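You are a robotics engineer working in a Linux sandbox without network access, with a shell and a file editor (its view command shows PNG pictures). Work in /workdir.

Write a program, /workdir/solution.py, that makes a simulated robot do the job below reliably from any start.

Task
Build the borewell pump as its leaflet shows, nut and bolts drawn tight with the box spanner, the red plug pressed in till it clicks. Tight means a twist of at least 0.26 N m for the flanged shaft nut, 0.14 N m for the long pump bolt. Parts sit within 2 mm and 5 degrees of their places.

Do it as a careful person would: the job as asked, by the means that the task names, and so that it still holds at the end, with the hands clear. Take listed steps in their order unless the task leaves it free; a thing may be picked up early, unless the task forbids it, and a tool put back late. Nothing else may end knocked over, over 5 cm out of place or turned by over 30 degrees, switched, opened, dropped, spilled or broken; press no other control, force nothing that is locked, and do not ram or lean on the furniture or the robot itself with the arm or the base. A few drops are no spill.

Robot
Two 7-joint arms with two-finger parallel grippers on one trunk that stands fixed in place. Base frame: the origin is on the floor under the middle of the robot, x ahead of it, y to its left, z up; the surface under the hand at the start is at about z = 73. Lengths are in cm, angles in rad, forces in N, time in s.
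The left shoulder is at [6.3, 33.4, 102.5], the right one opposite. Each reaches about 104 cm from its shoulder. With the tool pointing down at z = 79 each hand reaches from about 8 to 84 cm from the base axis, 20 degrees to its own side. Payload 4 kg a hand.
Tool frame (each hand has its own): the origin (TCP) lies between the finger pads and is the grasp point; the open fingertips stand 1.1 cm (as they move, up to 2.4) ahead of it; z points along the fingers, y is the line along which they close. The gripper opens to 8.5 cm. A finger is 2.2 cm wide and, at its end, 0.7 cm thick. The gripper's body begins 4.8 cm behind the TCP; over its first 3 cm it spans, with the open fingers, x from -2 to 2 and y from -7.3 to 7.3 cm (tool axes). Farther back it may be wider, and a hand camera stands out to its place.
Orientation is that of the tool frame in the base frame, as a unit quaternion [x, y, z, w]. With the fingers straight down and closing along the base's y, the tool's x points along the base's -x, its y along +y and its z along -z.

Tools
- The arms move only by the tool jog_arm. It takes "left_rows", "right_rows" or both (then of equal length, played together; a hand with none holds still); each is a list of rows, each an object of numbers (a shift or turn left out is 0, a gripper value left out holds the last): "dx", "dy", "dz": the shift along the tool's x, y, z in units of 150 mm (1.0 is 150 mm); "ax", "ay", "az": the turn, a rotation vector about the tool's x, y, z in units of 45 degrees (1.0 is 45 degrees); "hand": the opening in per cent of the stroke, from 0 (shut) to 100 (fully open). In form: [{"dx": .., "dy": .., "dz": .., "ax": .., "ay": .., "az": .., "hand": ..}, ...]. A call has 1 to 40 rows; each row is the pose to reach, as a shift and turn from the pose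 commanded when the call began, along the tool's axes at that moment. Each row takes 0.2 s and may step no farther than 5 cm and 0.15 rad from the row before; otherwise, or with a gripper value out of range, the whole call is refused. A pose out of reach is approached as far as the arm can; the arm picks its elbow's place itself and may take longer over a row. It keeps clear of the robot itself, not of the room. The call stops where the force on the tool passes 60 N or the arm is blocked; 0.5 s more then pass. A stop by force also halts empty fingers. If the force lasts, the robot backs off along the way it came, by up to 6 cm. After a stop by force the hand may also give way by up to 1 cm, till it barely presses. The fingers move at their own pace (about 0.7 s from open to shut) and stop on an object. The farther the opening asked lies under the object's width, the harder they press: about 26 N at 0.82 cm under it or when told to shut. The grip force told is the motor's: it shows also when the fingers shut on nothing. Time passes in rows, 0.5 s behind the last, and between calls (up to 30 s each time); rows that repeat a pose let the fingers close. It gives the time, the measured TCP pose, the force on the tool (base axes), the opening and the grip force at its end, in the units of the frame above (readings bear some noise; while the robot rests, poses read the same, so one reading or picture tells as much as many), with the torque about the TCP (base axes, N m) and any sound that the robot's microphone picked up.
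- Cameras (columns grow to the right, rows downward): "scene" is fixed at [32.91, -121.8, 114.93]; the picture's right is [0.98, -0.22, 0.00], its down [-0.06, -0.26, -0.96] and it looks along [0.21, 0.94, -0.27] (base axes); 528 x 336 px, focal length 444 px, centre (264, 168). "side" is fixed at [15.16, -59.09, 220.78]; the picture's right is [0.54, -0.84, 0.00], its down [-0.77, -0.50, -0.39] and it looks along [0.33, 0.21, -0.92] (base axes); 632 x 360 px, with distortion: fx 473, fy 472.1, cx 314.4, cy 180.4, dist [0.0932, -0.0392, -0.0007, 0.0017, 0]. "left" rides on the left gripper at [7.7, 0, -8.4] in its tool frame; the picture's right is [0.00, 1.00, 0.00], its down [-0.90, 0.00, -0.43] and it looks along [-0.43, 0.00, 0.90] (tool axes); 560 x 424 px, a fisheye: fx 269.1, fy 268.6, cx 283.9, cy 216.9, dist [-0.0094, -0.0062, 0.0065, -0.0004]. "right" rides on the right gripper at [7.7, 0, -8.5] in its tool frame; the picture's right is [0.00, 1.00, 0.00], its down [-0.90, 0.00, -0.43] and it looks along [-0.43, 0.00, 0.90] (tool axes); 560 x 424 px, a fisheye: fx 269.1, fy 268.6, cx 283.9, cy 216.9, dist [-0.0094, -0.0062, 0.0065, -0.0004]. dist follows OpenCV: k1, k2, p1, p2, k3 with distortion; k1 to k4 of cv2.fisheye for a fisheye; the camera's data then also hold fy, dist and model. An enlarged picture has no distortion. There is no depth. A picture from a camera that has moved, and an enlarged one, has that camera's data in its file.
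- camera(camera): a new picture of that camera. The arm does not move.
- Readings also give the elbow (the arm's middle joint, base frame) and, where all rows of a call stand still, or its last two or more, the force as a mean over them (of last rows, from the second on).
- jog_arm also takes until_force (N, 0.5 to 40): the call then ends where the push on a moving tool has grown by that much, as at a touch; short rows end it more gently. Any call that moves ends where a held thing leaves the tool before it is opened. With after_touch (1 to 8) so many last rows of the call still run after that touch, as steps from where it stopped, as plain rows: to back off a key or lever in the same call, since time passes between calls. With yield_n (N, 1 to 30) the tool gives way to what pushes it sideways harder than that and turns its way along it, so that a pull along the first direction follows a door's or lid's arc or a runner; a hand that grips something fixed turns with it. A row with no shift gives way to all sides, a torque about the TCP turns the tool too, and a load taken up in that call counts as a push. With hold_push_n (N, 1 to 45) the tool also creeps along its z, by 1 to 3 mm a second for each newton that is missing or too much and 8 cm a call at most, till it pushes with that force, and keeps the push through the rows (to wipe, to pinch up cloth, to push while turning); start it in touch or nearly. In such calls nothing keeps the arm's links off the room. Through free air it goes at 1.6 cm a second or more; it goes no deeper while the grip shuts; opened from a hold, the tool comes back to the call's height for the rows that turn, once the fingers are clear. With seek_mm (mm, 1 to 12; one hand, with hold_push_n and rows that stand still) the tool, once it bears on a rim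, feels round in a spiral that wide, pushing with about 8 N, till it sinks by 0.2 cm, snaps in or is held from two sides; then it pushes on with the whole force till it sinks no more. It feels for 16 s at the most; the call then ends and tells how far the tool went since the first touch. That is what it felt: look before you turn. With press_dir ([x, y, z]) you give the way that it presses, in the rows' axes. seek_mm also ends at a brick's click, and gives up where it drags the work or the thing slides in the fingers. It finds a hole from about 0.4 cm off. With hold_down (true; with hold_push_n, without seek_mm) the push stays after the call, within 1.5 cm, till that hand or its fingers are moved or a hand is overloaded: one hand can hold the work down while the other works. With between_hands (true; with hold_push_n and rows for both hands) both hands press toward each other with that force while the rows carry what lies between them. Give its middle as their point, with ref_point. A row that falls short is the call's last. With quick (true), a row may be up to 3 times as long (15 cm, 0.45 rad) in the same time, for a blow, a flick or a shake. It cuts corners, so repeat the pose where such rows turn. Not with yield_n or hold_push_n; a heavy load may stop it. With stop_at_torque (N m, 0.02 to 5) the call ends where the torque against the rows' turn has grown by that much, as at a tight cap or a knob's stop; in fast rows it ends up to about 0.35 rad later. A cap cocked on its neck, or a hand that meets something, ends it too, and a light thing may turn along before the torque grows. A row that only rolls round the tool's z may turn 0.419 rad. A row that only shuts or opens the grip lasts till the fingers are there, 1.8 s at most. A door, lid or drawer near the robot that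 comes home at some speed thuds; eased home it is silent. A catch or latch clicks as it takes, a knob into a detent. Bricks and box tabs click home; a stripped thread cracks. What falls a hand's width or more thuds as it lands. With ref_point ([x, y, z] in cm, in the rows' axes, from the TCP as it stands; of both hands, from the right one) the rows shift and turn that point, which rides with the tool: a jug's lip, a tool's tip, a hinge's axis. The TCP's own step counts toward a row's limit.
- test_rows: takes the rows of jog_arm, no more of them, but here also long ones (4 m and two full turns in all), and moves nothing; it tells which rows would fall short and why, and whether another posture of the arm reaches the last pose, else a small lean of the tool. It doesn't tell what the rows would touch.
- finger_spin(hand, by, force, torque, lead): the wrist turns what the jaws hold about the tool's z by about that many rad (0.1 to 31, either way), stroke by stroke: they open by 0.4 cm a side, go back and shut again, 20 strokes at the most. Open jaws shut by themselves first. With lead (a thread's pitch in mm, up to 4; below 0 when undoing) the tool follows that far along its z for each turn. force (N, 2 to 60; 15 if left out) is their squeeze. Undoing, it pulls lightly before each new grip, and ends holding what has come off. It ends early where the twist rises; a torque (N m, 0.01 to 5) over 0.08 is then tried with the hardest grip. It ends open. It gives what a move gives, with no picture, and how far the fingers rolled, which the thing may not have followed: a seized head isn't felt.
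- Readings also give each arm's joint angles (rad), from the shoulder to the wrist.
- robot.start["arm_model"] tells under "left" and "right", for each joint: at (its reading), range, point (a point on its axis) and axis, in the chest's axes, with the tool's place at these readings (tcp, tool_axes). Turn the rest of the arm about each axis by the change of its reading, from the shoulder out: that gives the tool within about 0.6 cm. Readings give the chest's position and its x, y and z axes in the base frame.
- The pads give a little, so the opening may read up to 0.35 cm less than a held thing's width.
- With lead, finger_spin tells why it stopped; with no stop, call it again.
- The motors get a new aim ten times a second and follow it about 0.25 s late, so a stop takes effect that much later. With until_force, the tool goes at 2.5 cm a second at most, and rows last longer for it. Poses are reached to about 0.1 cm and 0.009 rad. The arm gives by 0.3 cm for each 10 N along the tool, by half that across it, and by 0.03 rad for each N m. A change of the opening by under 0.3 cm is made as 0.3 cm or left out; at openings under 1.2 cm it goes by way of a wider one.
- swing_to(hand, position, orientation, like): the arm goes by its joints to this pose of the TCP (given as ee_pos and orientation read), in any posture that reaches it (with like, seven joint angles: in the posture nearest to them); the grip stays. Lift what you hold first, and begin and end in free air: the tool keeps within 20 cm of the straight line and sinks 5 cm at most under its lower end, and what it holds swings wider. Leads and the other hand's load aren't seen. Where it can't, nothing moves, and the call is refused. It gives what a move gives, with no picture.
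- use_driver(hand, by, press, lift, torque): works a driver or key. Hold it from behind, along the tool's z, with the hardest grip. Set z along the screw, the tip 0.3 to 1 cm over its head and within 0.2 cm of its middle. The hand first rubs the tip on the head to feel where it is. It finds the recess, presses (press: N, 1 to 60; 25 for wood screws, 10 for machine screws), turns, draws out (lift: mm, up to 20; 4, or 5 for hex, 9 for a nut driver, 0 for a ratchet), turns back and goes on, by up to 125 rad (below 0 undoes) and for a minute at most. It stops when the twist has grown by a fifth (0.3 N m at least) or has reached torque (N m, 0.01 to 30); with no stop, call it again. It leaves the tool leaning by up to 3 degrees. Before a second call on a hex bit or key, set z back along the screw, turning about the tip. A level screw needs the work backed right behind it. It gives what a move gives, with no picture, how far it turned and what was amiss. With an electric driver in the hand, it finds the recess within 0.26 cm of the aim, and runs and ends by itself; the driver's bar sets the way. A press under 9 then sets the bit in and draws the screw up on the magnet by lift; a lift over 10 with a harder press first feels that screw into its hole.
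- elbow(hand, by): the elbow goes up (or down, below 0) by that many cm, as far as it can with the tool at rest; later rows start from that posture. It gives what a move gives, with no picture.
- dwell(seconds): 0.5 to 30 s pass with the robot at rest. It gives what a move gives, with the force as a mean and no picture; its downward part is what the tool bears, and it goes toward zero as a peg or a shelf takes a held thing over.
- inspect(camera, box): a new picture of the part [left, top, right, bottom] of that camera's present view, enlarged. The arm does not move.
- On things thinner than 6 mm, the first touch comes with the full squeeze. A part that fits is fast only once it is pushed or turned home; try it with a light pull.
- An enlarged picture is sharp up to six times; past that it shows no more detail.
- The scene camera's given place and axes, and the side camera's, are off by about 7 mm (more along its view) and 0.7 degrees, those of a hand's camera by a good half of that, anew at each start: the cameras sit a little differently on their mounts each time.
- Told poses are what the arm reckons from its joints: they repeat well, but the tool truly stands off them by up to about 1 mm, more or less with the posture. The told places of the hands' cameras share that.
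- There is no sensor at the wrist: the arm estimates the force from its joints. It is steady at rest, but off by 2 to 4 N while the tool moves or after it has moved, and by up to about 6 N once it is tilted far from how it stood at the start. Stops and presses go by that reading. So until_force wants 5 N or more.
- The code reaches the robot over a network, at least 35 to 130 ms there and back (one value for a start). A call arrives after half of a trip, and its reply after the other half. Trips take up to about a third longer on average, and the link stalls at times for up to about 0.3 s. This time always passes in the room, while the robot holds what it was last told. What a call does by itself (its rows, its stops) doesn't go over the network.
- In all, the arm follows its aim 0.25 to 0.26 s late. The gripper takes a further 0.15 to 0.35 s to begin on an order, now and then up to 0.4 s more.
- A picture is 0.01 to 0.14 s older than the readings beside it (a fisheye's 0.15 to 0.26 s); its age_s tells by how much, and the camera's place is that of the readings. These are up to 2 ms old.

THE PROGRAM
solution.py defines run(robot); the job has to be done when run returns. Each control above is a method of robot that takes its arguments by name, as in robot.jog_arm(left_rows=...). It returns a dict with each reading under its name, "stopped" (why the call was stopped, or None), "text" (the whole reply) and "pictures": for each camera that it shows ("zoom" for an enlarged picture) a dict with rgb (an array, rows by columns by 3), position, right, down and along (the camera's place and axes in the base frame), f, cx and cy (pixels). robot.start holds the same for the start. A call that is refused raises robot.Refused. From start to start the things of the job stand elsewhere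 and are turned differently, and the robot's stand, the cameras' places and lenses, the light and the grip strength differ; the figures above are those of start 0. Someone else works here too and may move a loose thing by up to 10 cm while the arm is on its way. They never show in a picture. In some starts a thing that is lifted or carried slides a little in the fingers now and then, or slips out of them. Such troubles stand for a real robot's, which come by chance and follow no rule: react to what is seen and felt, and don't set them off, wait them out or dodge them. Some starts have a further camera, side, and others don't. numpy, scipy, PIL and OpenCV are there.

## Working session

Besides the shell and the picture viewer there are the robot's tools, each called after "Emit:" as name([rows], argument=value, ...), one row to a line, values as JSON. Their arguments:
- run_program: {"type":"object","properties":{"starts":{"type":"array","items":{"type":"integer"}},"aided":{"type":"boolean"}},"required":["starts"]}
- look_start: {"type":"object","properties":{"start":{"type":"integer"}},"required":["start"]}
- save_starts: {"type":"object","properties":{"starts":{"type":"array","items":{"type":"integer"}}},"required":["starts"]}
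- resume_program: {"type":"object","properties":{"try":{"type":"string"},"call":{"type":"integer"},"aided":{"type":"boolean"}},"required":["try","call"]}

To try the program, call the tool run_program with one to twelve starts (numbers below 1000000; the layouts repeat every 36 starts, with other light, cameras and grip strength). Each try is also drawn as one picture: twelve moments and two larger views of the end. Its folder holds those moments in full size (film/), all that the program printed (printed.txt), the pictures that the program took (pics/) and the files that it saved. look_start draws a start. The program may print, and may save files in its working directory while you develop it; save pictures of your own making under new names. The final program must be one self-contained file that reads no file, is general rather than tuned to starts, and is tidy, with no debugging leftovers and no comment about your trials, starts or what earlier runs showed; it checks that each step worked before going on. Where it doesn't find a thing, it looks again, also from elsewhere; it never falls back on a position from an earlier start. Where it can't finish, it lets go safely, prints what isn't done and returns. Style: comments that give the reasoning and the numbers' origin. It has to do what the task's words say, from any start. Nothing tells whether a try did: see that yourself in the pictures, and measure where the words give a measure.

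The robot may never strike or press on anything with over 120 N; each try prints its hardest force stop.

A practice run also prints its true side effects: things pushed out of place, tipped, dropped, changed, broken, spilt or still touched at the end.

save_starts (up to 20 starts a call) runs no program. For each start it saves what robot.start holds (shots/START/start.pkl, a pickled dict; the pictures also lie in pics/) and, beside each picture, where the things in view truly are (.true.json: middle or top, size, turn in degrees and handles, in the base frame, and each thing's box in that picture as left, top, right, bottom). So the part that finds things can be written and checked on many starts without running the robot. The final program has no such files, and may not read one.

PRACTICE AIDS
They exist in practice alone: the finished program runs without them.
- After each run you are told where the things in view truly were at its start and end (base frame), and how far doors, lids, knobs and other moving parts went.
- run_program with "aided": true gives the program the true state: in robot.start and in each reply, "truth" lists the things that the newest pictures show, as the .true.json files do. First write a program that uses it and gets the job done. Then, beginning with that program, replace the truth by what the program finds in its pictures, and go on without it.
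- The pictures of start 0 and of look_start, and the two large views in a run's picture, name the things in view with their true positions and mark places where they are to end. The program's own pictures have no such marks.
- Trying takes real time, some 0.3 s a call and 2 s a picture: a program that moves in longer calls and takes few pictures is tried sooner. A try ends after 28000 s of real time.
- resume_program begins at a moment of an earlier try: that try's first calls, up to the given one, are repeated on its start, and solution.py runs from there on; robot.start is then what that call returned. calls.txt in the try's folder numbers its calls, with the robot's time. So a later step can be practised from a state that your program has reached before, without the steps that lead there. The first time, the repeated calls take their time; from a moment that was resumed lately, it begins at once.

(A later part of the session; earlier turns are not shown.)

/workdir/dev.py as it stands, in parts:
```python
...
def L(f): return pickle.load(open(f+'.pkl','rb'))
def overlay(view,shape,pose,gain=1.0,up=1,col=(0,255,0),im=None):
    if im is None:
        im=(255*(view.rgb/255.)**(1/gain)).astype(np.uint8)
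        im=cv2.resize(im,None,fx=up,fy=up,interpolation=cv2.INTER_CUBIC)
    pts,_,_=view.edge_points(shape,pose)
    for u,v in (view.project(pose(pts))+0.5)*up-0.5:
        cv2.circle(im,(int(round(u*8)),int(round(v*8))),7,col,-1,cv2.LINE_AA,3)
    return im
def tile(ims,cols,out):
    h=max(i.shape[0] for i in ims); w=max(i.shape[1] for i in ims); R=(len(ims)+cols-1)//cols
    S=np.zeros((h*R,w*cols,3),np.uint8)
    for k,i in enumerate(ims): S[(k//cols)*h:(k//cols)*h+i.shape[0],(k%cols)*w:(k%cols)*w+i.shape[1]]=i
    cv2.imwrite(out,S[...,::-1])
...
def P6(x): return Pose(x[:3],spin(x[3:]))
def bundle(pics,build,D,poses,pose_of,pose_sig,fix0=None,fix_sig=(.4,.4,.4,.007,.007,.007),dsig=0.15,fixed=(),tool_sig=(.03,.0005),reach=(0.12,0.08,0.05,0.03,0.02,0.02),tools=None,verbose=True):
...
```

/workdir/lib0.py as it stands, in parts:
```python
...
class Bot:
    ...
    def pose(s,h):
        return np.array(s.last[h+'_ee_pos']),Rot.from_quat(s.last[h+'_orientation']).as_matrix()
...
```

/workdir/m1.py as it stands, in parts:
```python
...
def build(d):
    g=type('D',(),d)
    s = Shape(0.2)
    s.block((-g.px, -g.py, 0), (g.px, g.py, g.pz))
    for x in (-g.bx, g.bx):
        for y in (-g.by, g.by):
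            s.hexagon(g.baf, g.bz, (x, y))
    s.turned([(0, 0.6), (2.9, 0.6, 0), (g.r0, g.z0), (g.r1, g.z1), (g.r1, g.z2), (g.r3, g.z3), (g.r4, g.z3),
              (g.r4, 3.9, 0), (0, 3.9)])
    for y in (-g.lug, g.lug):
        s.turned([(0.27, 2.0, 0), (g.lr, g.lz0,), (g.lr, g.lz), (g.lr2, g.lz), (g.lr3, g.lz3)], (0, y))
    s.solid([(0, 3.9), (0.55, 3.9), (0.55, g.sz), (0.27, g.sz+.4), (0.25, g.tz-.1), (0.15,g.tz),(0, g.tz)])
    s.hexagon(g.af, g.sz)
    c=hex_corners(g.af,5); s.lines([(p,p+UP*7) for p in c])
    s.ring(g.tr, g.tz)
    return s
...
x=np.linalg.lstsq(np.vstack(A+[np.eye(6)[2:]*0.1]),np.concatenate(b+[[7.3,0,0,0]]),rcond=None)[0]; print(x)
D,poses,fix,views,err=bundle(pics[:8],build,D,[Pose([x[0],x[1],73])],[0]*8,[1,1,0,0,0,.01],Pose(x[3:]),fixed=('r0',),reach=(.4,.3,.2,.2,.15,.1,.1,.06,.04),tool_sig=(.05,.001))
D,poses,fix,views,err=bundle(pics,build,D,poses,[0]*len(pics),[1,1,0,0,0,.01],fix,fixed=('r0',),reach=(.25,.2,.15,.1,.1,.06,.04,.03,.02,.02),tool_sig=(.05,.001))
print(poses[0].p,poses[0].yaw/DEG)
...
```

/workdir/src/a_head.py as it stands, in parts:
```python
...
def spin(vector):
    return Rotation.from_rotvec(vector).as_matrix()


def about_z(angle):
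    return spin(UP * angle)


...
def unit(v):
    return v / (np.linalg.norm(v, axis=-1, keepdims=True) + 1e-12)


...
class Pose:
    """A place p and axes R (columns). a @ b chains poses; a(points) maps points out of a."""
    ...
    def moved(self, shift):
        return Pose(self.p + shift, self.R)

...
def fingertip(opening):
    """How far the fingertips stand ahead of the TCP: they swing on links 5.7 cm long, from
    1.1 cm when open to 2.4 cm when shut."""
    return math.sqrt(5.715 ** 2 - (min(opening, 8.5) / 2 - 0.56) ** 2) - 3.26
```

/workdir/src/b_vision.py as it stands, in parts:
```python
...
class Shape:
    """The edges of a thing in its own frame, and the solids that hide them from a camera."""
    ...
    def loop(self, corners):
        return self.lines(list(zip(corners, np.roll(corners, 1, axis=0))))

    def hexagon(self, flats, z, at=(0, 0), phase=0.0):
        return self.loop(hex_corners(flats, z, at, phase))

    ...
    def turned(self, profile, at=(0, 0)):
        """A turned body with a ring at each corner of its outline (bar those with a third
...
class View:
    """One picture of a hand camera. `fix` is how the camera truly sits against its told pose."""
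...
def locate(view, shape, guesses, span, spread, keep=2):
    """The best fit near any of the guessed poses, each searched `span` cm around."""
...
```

View /workdir/v/a.png

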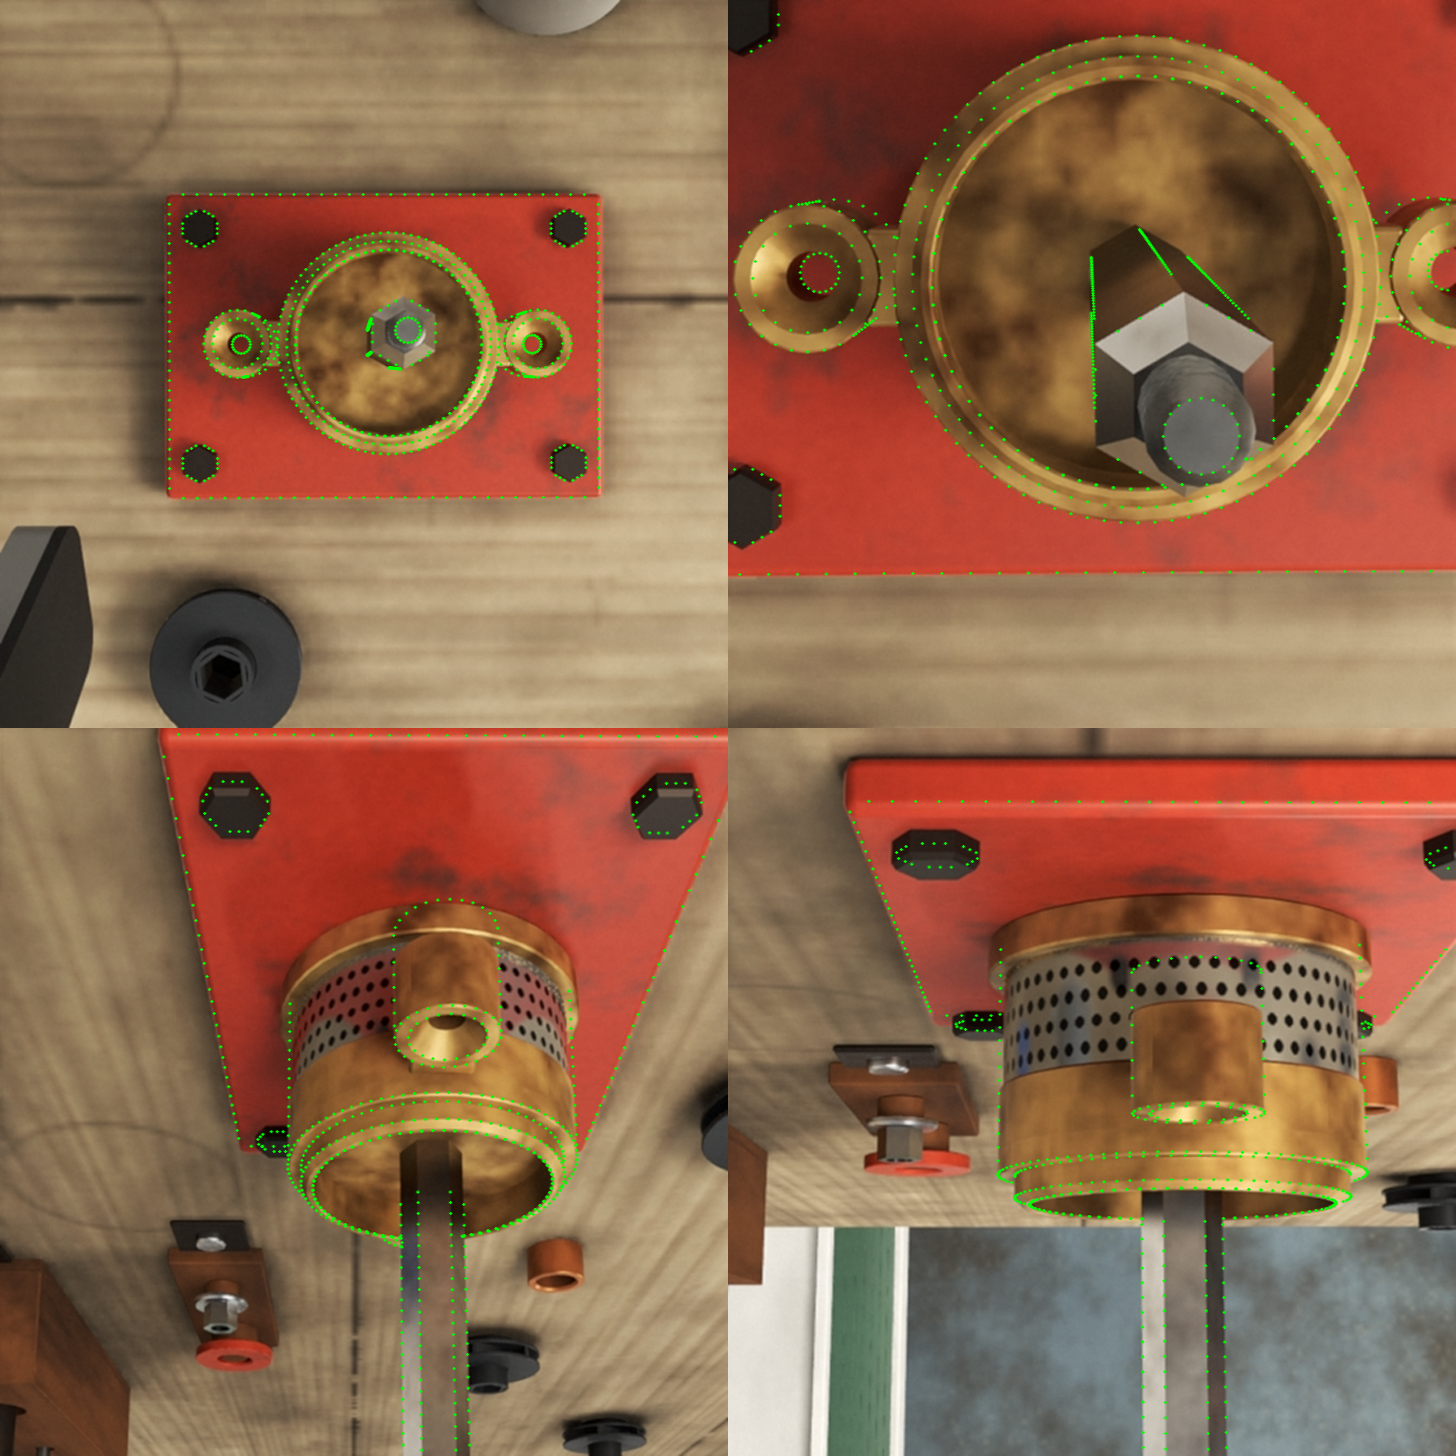

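```bash
cd /workdir; python3 - <<'E'
import re
s=open('m1.py').read()
s=s.replace("    for x in (-g.bx","    s.loop([(-g.px,-g.py,g.p0),(g.px,-g.py,g.p0),(g.px,g.py,g.p0),(-g.px,g.py,g.p0)])\n    for x in (-g.bx")
s=re.sub(r"D=dict\(.*\n","D=dict(p0=0.0,px=4.59,py=6.49,pz=0.55,bx=3.5,by=5.5,baf=1.03,bz=1.0,r0=2.9,z0=4.5,r1=2.64,z1=4.5,z2=4.83,r3=2.53,z3=4.95,r4=2.4,lug=4.0,lr=.9,lz0=2.65,lz=4.1,lr2=.68,lr3=.25,lz3=3.6,sz=13.25,af=1.1,tz=14.65,tr=.2)\n",s)
s=s.replace("fixed=('r0',)","fixed=('bx','by','lug')").replace("(.4,.3,.2,.2,.15,.1,.1,.06,.04)","(.2,.1,.06,.04)").replace("(.25,.2,.15,.1,.1,.06,.04,.03,.02,.02)","(.15,.1,.06,.04,.03,.02,.02)")
open('m1.py','w').write(s)
E
python3 m1.py | sed -n '11,17p'
cat > m2.py <<'E'
from dev import *
fix=P6(np.load('fix3.npy'))
def prof(d,spec):
    return [tuple(d.get(v,v) if isinstance(v,str) else v for v in c) for c in spec]
SP={
'bowl':([[('a',0),(2.9,0),('R','z0'),('r1','z0'),('r1','z2'),('r3',2.45),('r4',2.45),('r4','z5'),('r6','z5')],[('h','p0'),('pr','p0'),('pr','p1'),('h','p1')]],
   dict(a=2.75,R=2.9,z0=2.0,r1=2.64,z2=2.35,r3=2.53,r4=2.4,z5=0.48,r6=2.68,h=1.0,p0=1.35,p1=1.55,pr=2.1)),
'valve':([[('a',0),(2.9,0),('R','z0'),('r1','z0'),('r1','z2'),('r3',3.85),('r4',3.85),('r4','f'),('h2','f'),('h','f2'),('h','f3'),('r4','f3',0),('r4','z5'),('r6','z5')]],
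   dict(a=2.75,R=2.9,z0=3.4,r1=2.64,z2=3.75,r3=2.53,r4=2.4,z5=0.48,r6=2.68,h=1.35,h2=1.45,f=3.0,f2=2.9,f3=2.6)),
'imp':([[(0.6,0,0),('b',0),('b','z1'),('R','z1'),('R','z2'),('h','z2'),('h',2.0),(0.6,2.0,0)]],dict(b=1.3,z1=0.5,R=2.25,z2=1.2,h=0.9)),
'poppet':([[(0,0),('a',0),('b','z0'),('b','z1'),('R','z1'),('R','z2'),('c','z2'),('c','z3'),('e','z4'),('s','z4'),('s','z5'),('t',2.6),(0,2.6)]],dict(a=1.15,b=1.28,z0=0.15,z1=.6,R=1.9,z2=.78,c=1.8,z3=.95,e=1.6,z4=1.1,s=.65,z5=2.5,t=.55)),
'head':([[('a',0),(2.9,0),('R','z0'),('r1','z1'),('n','z1'),('n','z2'),('n2',4.2),('m2',4.2),('m','z3'),('m','c'),(2.4,'c',0),(2.4,.48),(2.68,.48)],[('lh','l0'),('lr','l0'),('lr','l1'),('l2','l1'),('lh','l3')]],
   dict(a=2.75,R=2.9,z0=2.4,r1=2.7,z1=2.6,n=1.65,z2=4.1,n2=1.55,m2=1.35,m=1.25,z3=4.1,c=2.2,lh=.3,l0=.5,lr=.76,l1=2.5,l2=.5,l3=2.3)),
'sleeve':([[('a',0),('R',0),('R',1.2),('b',1.2),('c','z')]],dict(a=.72,R=.95,b=.75,c=.67,z=1.12)),
'washer':([[('a',0),('R',0),('R',.4),('b',.4),('a','z')]],dict(a=.68,R=1.5,b=.74,z=.34)),
'nut':([[('a',0),('R',0),('R','z1'),('b','z2'),(.5,'z2',0),(.5,1.0,0),('a',1.0)]],dict(a=.3,R=.95,z1=.14,b=.88,z2=.2)),
}
def builder(n):
    def build(d):
        s=Shape()
        for k,sp in enumerate(SP[n][0]):
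            if n=='head' and k==1:
                for x in (-4,4): s.turned(prof(d,sp),(x,0))
            else: s.turned(prof(d,sp))
        if n=='nut': s.hexagon(1.0,1.0,phase=0)
        return s
    return build
def Rd(y=0): return about_z(y)@np.diag([-1.,1,-1])
G={'imp':(74.2,1.8),'bowl':(74,5.8),'valve':(75,5.8),'poppet':(74.6,1.28),'head':(74,5.8),'sleeve':(73.4,1.9),'nut':(74.55,1.0),'washer':(74.3,3)}
Z0={'nut':74.2,'washer':74.5}
TOP={'imp':(39.5,-33.9),'bowl':(33.8,-52.5),'valve':(70,-35),'sleeve':(52.2,-15.2),'nut':(63.7,-13.5)}
ims=[]
for n in sys.argv[1:]:
    zt,w=G[n]; dz=zt+fingertip(w)-Z0.get(n,73)
    T=Pose([50,-20,100],Rd()); obj=Pose([50,-20,100-dz]); T2=Pose([50,-20,100],Rd()@spin([-0.8,0,0]))
    d='runs/006_start3/'
    pics=[L(d+n+'_held'),L(d+n+'_side'),L(d+n+'_under')]; tools=[(T,w),(T,w),(T2,w)]
    poses=[obj,obj,T2@T.inv()@obj]
    if n in TOP: pics.append(L('runs/004_start3/'+n+'_top')); tools.append((None,8)); poses.append(Pose([*TOP[n],Z0.get(n,73)]))
    b=builder(n); s=b(SP[n][1]); 
    for i,p in enumerate(pics):
        v=View(p,fix if i in(0,3) else None,*tools[i])
        a=unit(v.cam.p-poses[i].p)
        f=locate(v,s,[poses[i].moved(a*k) for k in (-.8,-.4,0,.4,.8)],0.9,[.5,.5,.5,.01,.01,.01]); 
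        if i in (0,3): p.update(position=v.cam.p,right=v.cam.R[:,0],down=v.cam.R[:,1],along=v.cam.R[:,2])
        else:  # move the camera, not the part, so that the fingers still hide the right places
            p['position']=p['position']-(f.pose.p-poses[i].p); f.pose=Pose(poses[i].p,f.pose.R)
        poses[i]=f.pose
    print('==',n,poses[0].p-obj.p, poses[3].p if len(poses)>3 else '')
    sig=[[.05,.05,.05,.01,.01,.02],[.3,.3,.3,.02,.02,.02],[.3,.3,.3,.02,.02,.02],[.1,.1,.03,.001,.001,.02]][:len(poses)]
    D,poses,_,views,err=bundle(pics,b,SP[n][1],poses,list(range(len(pics))),sig,fix_sig=[0]*6,tool_sig=(0,0),tools=tools,reach=(.1,.08,.05,.04,.03,.02,.02),dsig=.1)
    s=b(D); ims+=[overlay(v,s,p,gain=1.8 if i in(1,2) or n=='imp' else 1,up=.8) for i,(v,p) in enumerate(zip(views,poses))]+[np.zeros((5,5,3),np.uint8)]*(4-len(poses))
tile(ims,4,'v/a.png')
E
python3 m2.py bowl valve imp head
```

```text
score 0.70 fix [-0.773  0.008 -0.964] [ 0.009  0.327 -0.045] sd [0.026 0.027 0.046] [0.032 0.031 0.101]
{'p0': 0.073, 'px': 4.587, 'py': 6.6, 'pz': 0.508, 'bx': 3.5, 'by': 5.5, 'baf': 1.029, 'bz': 0.916, 'r0': 2.914, 'z0': 4.451, 'r1': 2.643, 'z1': 4.424, 'z2': 4.84, 'r3': 2.531, 'z3': 4.897, 'r4': 2.415, 'lug': 4.0, 'lr': 0.898, 'lz0': 2.741, 'lz': 4.107, 'lr2': 0.665, 'lr3': 0.298, 'lz3': 3.715, 'sz': 13.257, 'af': 1.101, 'tz': 14.65, 'tr': 0.203}
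  sd {'p0': 0.107, 'pz': 0.048, 'bz': 0.045, 'z0': 0.045, 'z1': 0.075, 'z2': 0.046, 'z3': 0.043, 'lz0': 0.069, 'lz': 0.044, 'lz3': 0.049, 'sz': 0.048, 'tz': 0.044}
score 0.70 fix [-0.772  0.003 -0.996] [-0.003  0.324  0.115] sd [0.019 0.02  0.032] [0.027 0.027 0.049]
{'p0': -0.031, 'px': 4.587, 'py': 6.604, 'pz': 0.536, 'bx': 3.5, 'by': 5.5, 'baf': 1.022, 'bz': 0.997, 'r0': 2.914, 'z0': 4.473, 'r1': 2.647, 'z1': 4.383, 'z2': 4.838, 'r3': 2.53, 'z3': 4.937, 'r4': 2.408, 'lug': 4.0, 'lr': 0.9, 'lz0': 2.707, 'lz': 4.102, 'lr2': 0.666, 'lr3': 0.299, 'lz3': 3.739, 'sz': 13.285, 'af': 1.106, 'tz': 14.679, 'tr': 0.202}
  sd {'p0': 0.028, 'pz': 0.028, 'bz': 0.028, 'z0': 0.028, 'z1': 0.03, 'z2': 0.028, 'z3': 0.028, 'lz0': 0.029, 'lz': 0.028, 'lz3': 0.032, 'sz': 0.03, 'tz': 0.03}
[ 57.543 -29.999  73.   ] -0.06995428668847586
== bowl [-0.077  0.05  -0.105] [ 33.814 -52.542  72.945]
score 0.60 fix [0. 0. 0.] [0. 0. 0.] sd [0. 0. 0.] [0. 0. 0.]
{'a': 2.79, 'R': 2.91, 'z0': 1.983, 'r1': 2.644, 'z2': 2.317, 'r3': 2.526, 'r4': 2.397, 'z5': 0.47, 'r6': 2.68, 'h': 0.988, 'p0': 1.477, 'p1': 1.588, 'pr': 2.123}
  sd {}
== valve [-0.153 -0.082 -0.063] [ 70.02  -35.105  72.939]
score 0.57 fix [0. 0. 0.] [0. 0. 0.] sd [0. 0. 0.] [0. 0. 0.]
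{'a': 2.797, 'R': 2.909, 'z0': 3.391, 'r1': 2.638, 'z2': 3.724, 'r3': 2.515, 'r4': 2.42, 'z5': 0.499, 'r6': 2.7, 'h': 1.342, 'h2': 1.437, 'f': 2.954, 'f2': 2.816, 'f3': 2.815}
  sd {}
== imp [-0.019  0.048 -0.15 ] [ 39.454 -33.935  72.858]
score 0.72 fix [0. 0. 0.] [0. 0. 0.] sd [0. 0. 0.] [0. 0. 0.]
{'b': 1.305, 'z1': 0.503, 'R': 2.249, 'z2': 1.205, 'h': 0.902}
  sd {}
== head [-0.643 -0.2    0.528] 
score 0.57 fix [0. 0. 0.] [0. 0. 0.] sd [0. 0. 0.] [0. 0. 0.]
{'a': 2.766, 'R': 2.832, 'z0': 2.384, 'r1': 2.66, 'z1': 2.617, 'n': 1.656, 'z2': 4.126, 'n2': 1.597, 'm2': 1.362, 'm': 1.295, 'z3': 4.066, 'c': 2.23, 'lh': 0.324, 'l0': 0.517, 'lr': 0.737, 'l1': 2.577, 'l2': 0.469, 'l3': 2.33}
  sd {'l3': 0.044}
```

View /workdir/v/a.png

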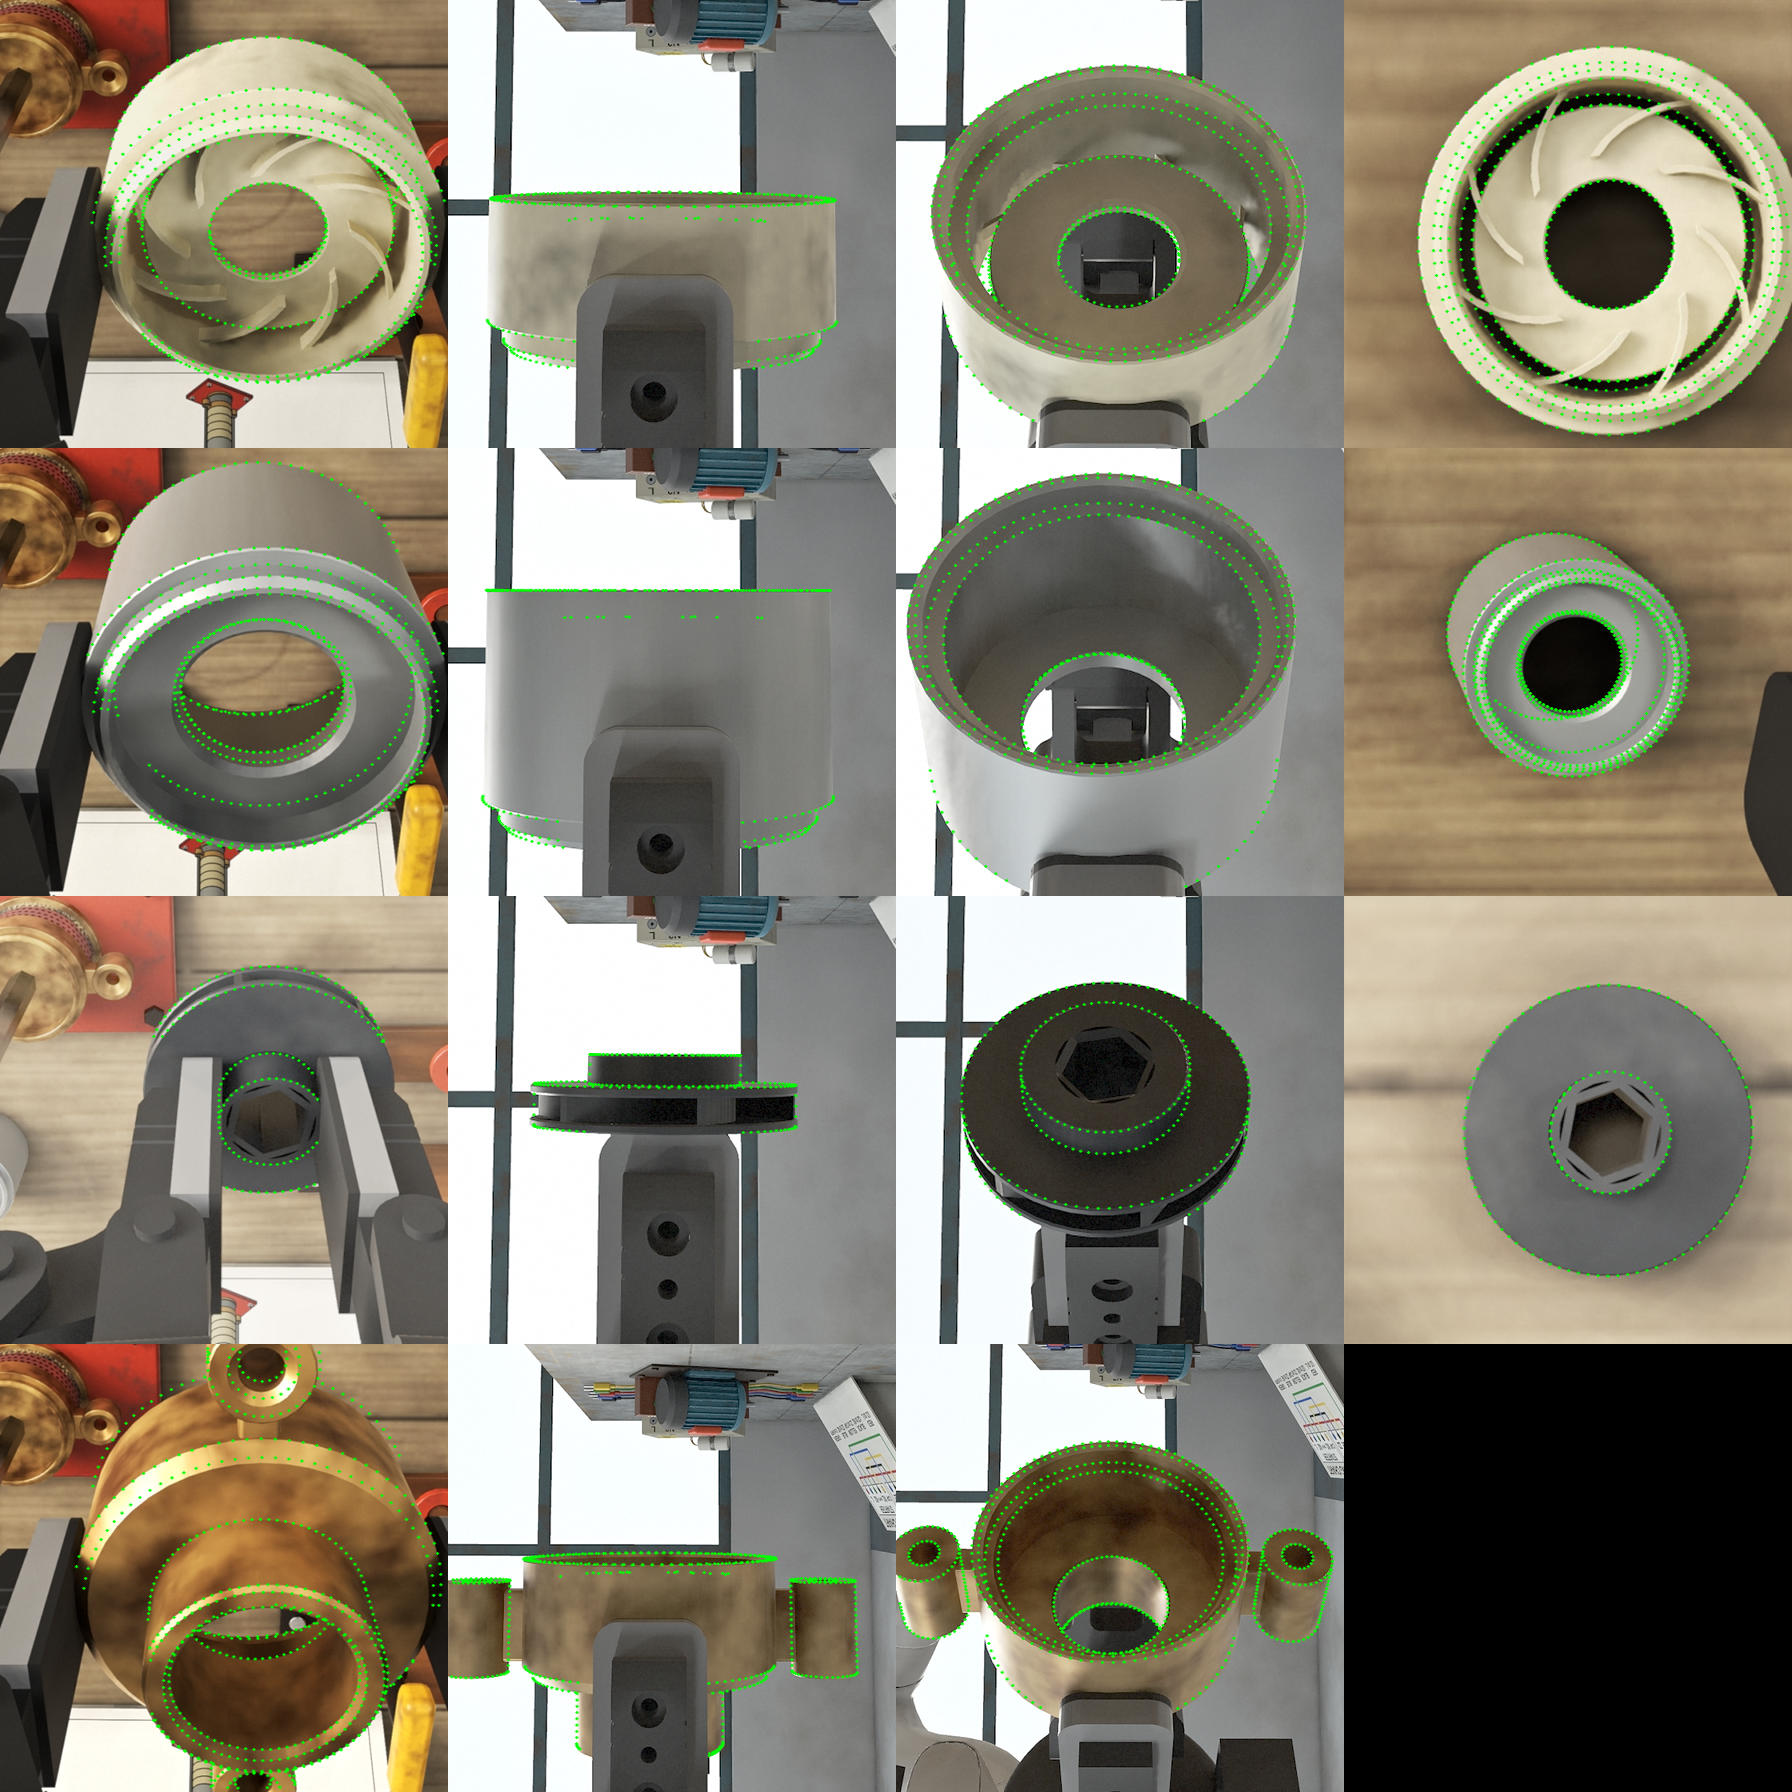

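```bash
cd /workdir; sed -i "s#tile(ims,4,'v/a.png')#tile(ims,4,'v/b.png')#" m2.py; python3 m2.py poppet sleeve washer nut
```

```text
== poppet [-0.032 -0.13  -0.186] 
score 0.69 fix [0. 0. 0.] [0. 0. 0.] sd [0. 0. 0.] [0. 0. 0.]
{'a': 1.137, 'b': 1.296, 'z0': 0.139, 'z1': 0.6, 'R': 1.893, 'z2': 0.797, 'c': 1.804, 'z3': 0.945, 'e': 1.643, 'z4': 1.104, 's': 0.638, 'z5': 2.481, 't': 0.541}
  sd {'z5': 0.017}
== sleeve [ 0.117 -0.091 -0.231] [ 52.217 -15.232  72.835]
score 0.69 fix [0. 0. 0.] [0. 0. 0.] sd [0. 0. 0.] [0. 0. 0.]
{'a': 0.739, 'R': 0.944, 'b': 0.746, 'c': 0.672, 'z': 1.103}
  sd {}
== washer [ 0.036 -0.006 -0.219] 
score 0.63 fix [0. 0. 0.] [0. 0. 0.] sd [0. 0. 0.] [0. 0. 0.]
{'a': 0.69, 'R': 1.498, 'b': 0.757, 'z': 0.318}
  sd {}
== nut [-0.181 -0.151 -0.13 ] [ 63.751 -13.59   73.983]
score 0.64 fix [0. 0. 0.] [0. 0. 0.] sd [0. 0. 0.] [0. 0. 0.]
{'a': 0.307, 'R': 0.953, 'z1': 0.125, 'b': 0.872, 'z2': 0.246}
  sd {}
```

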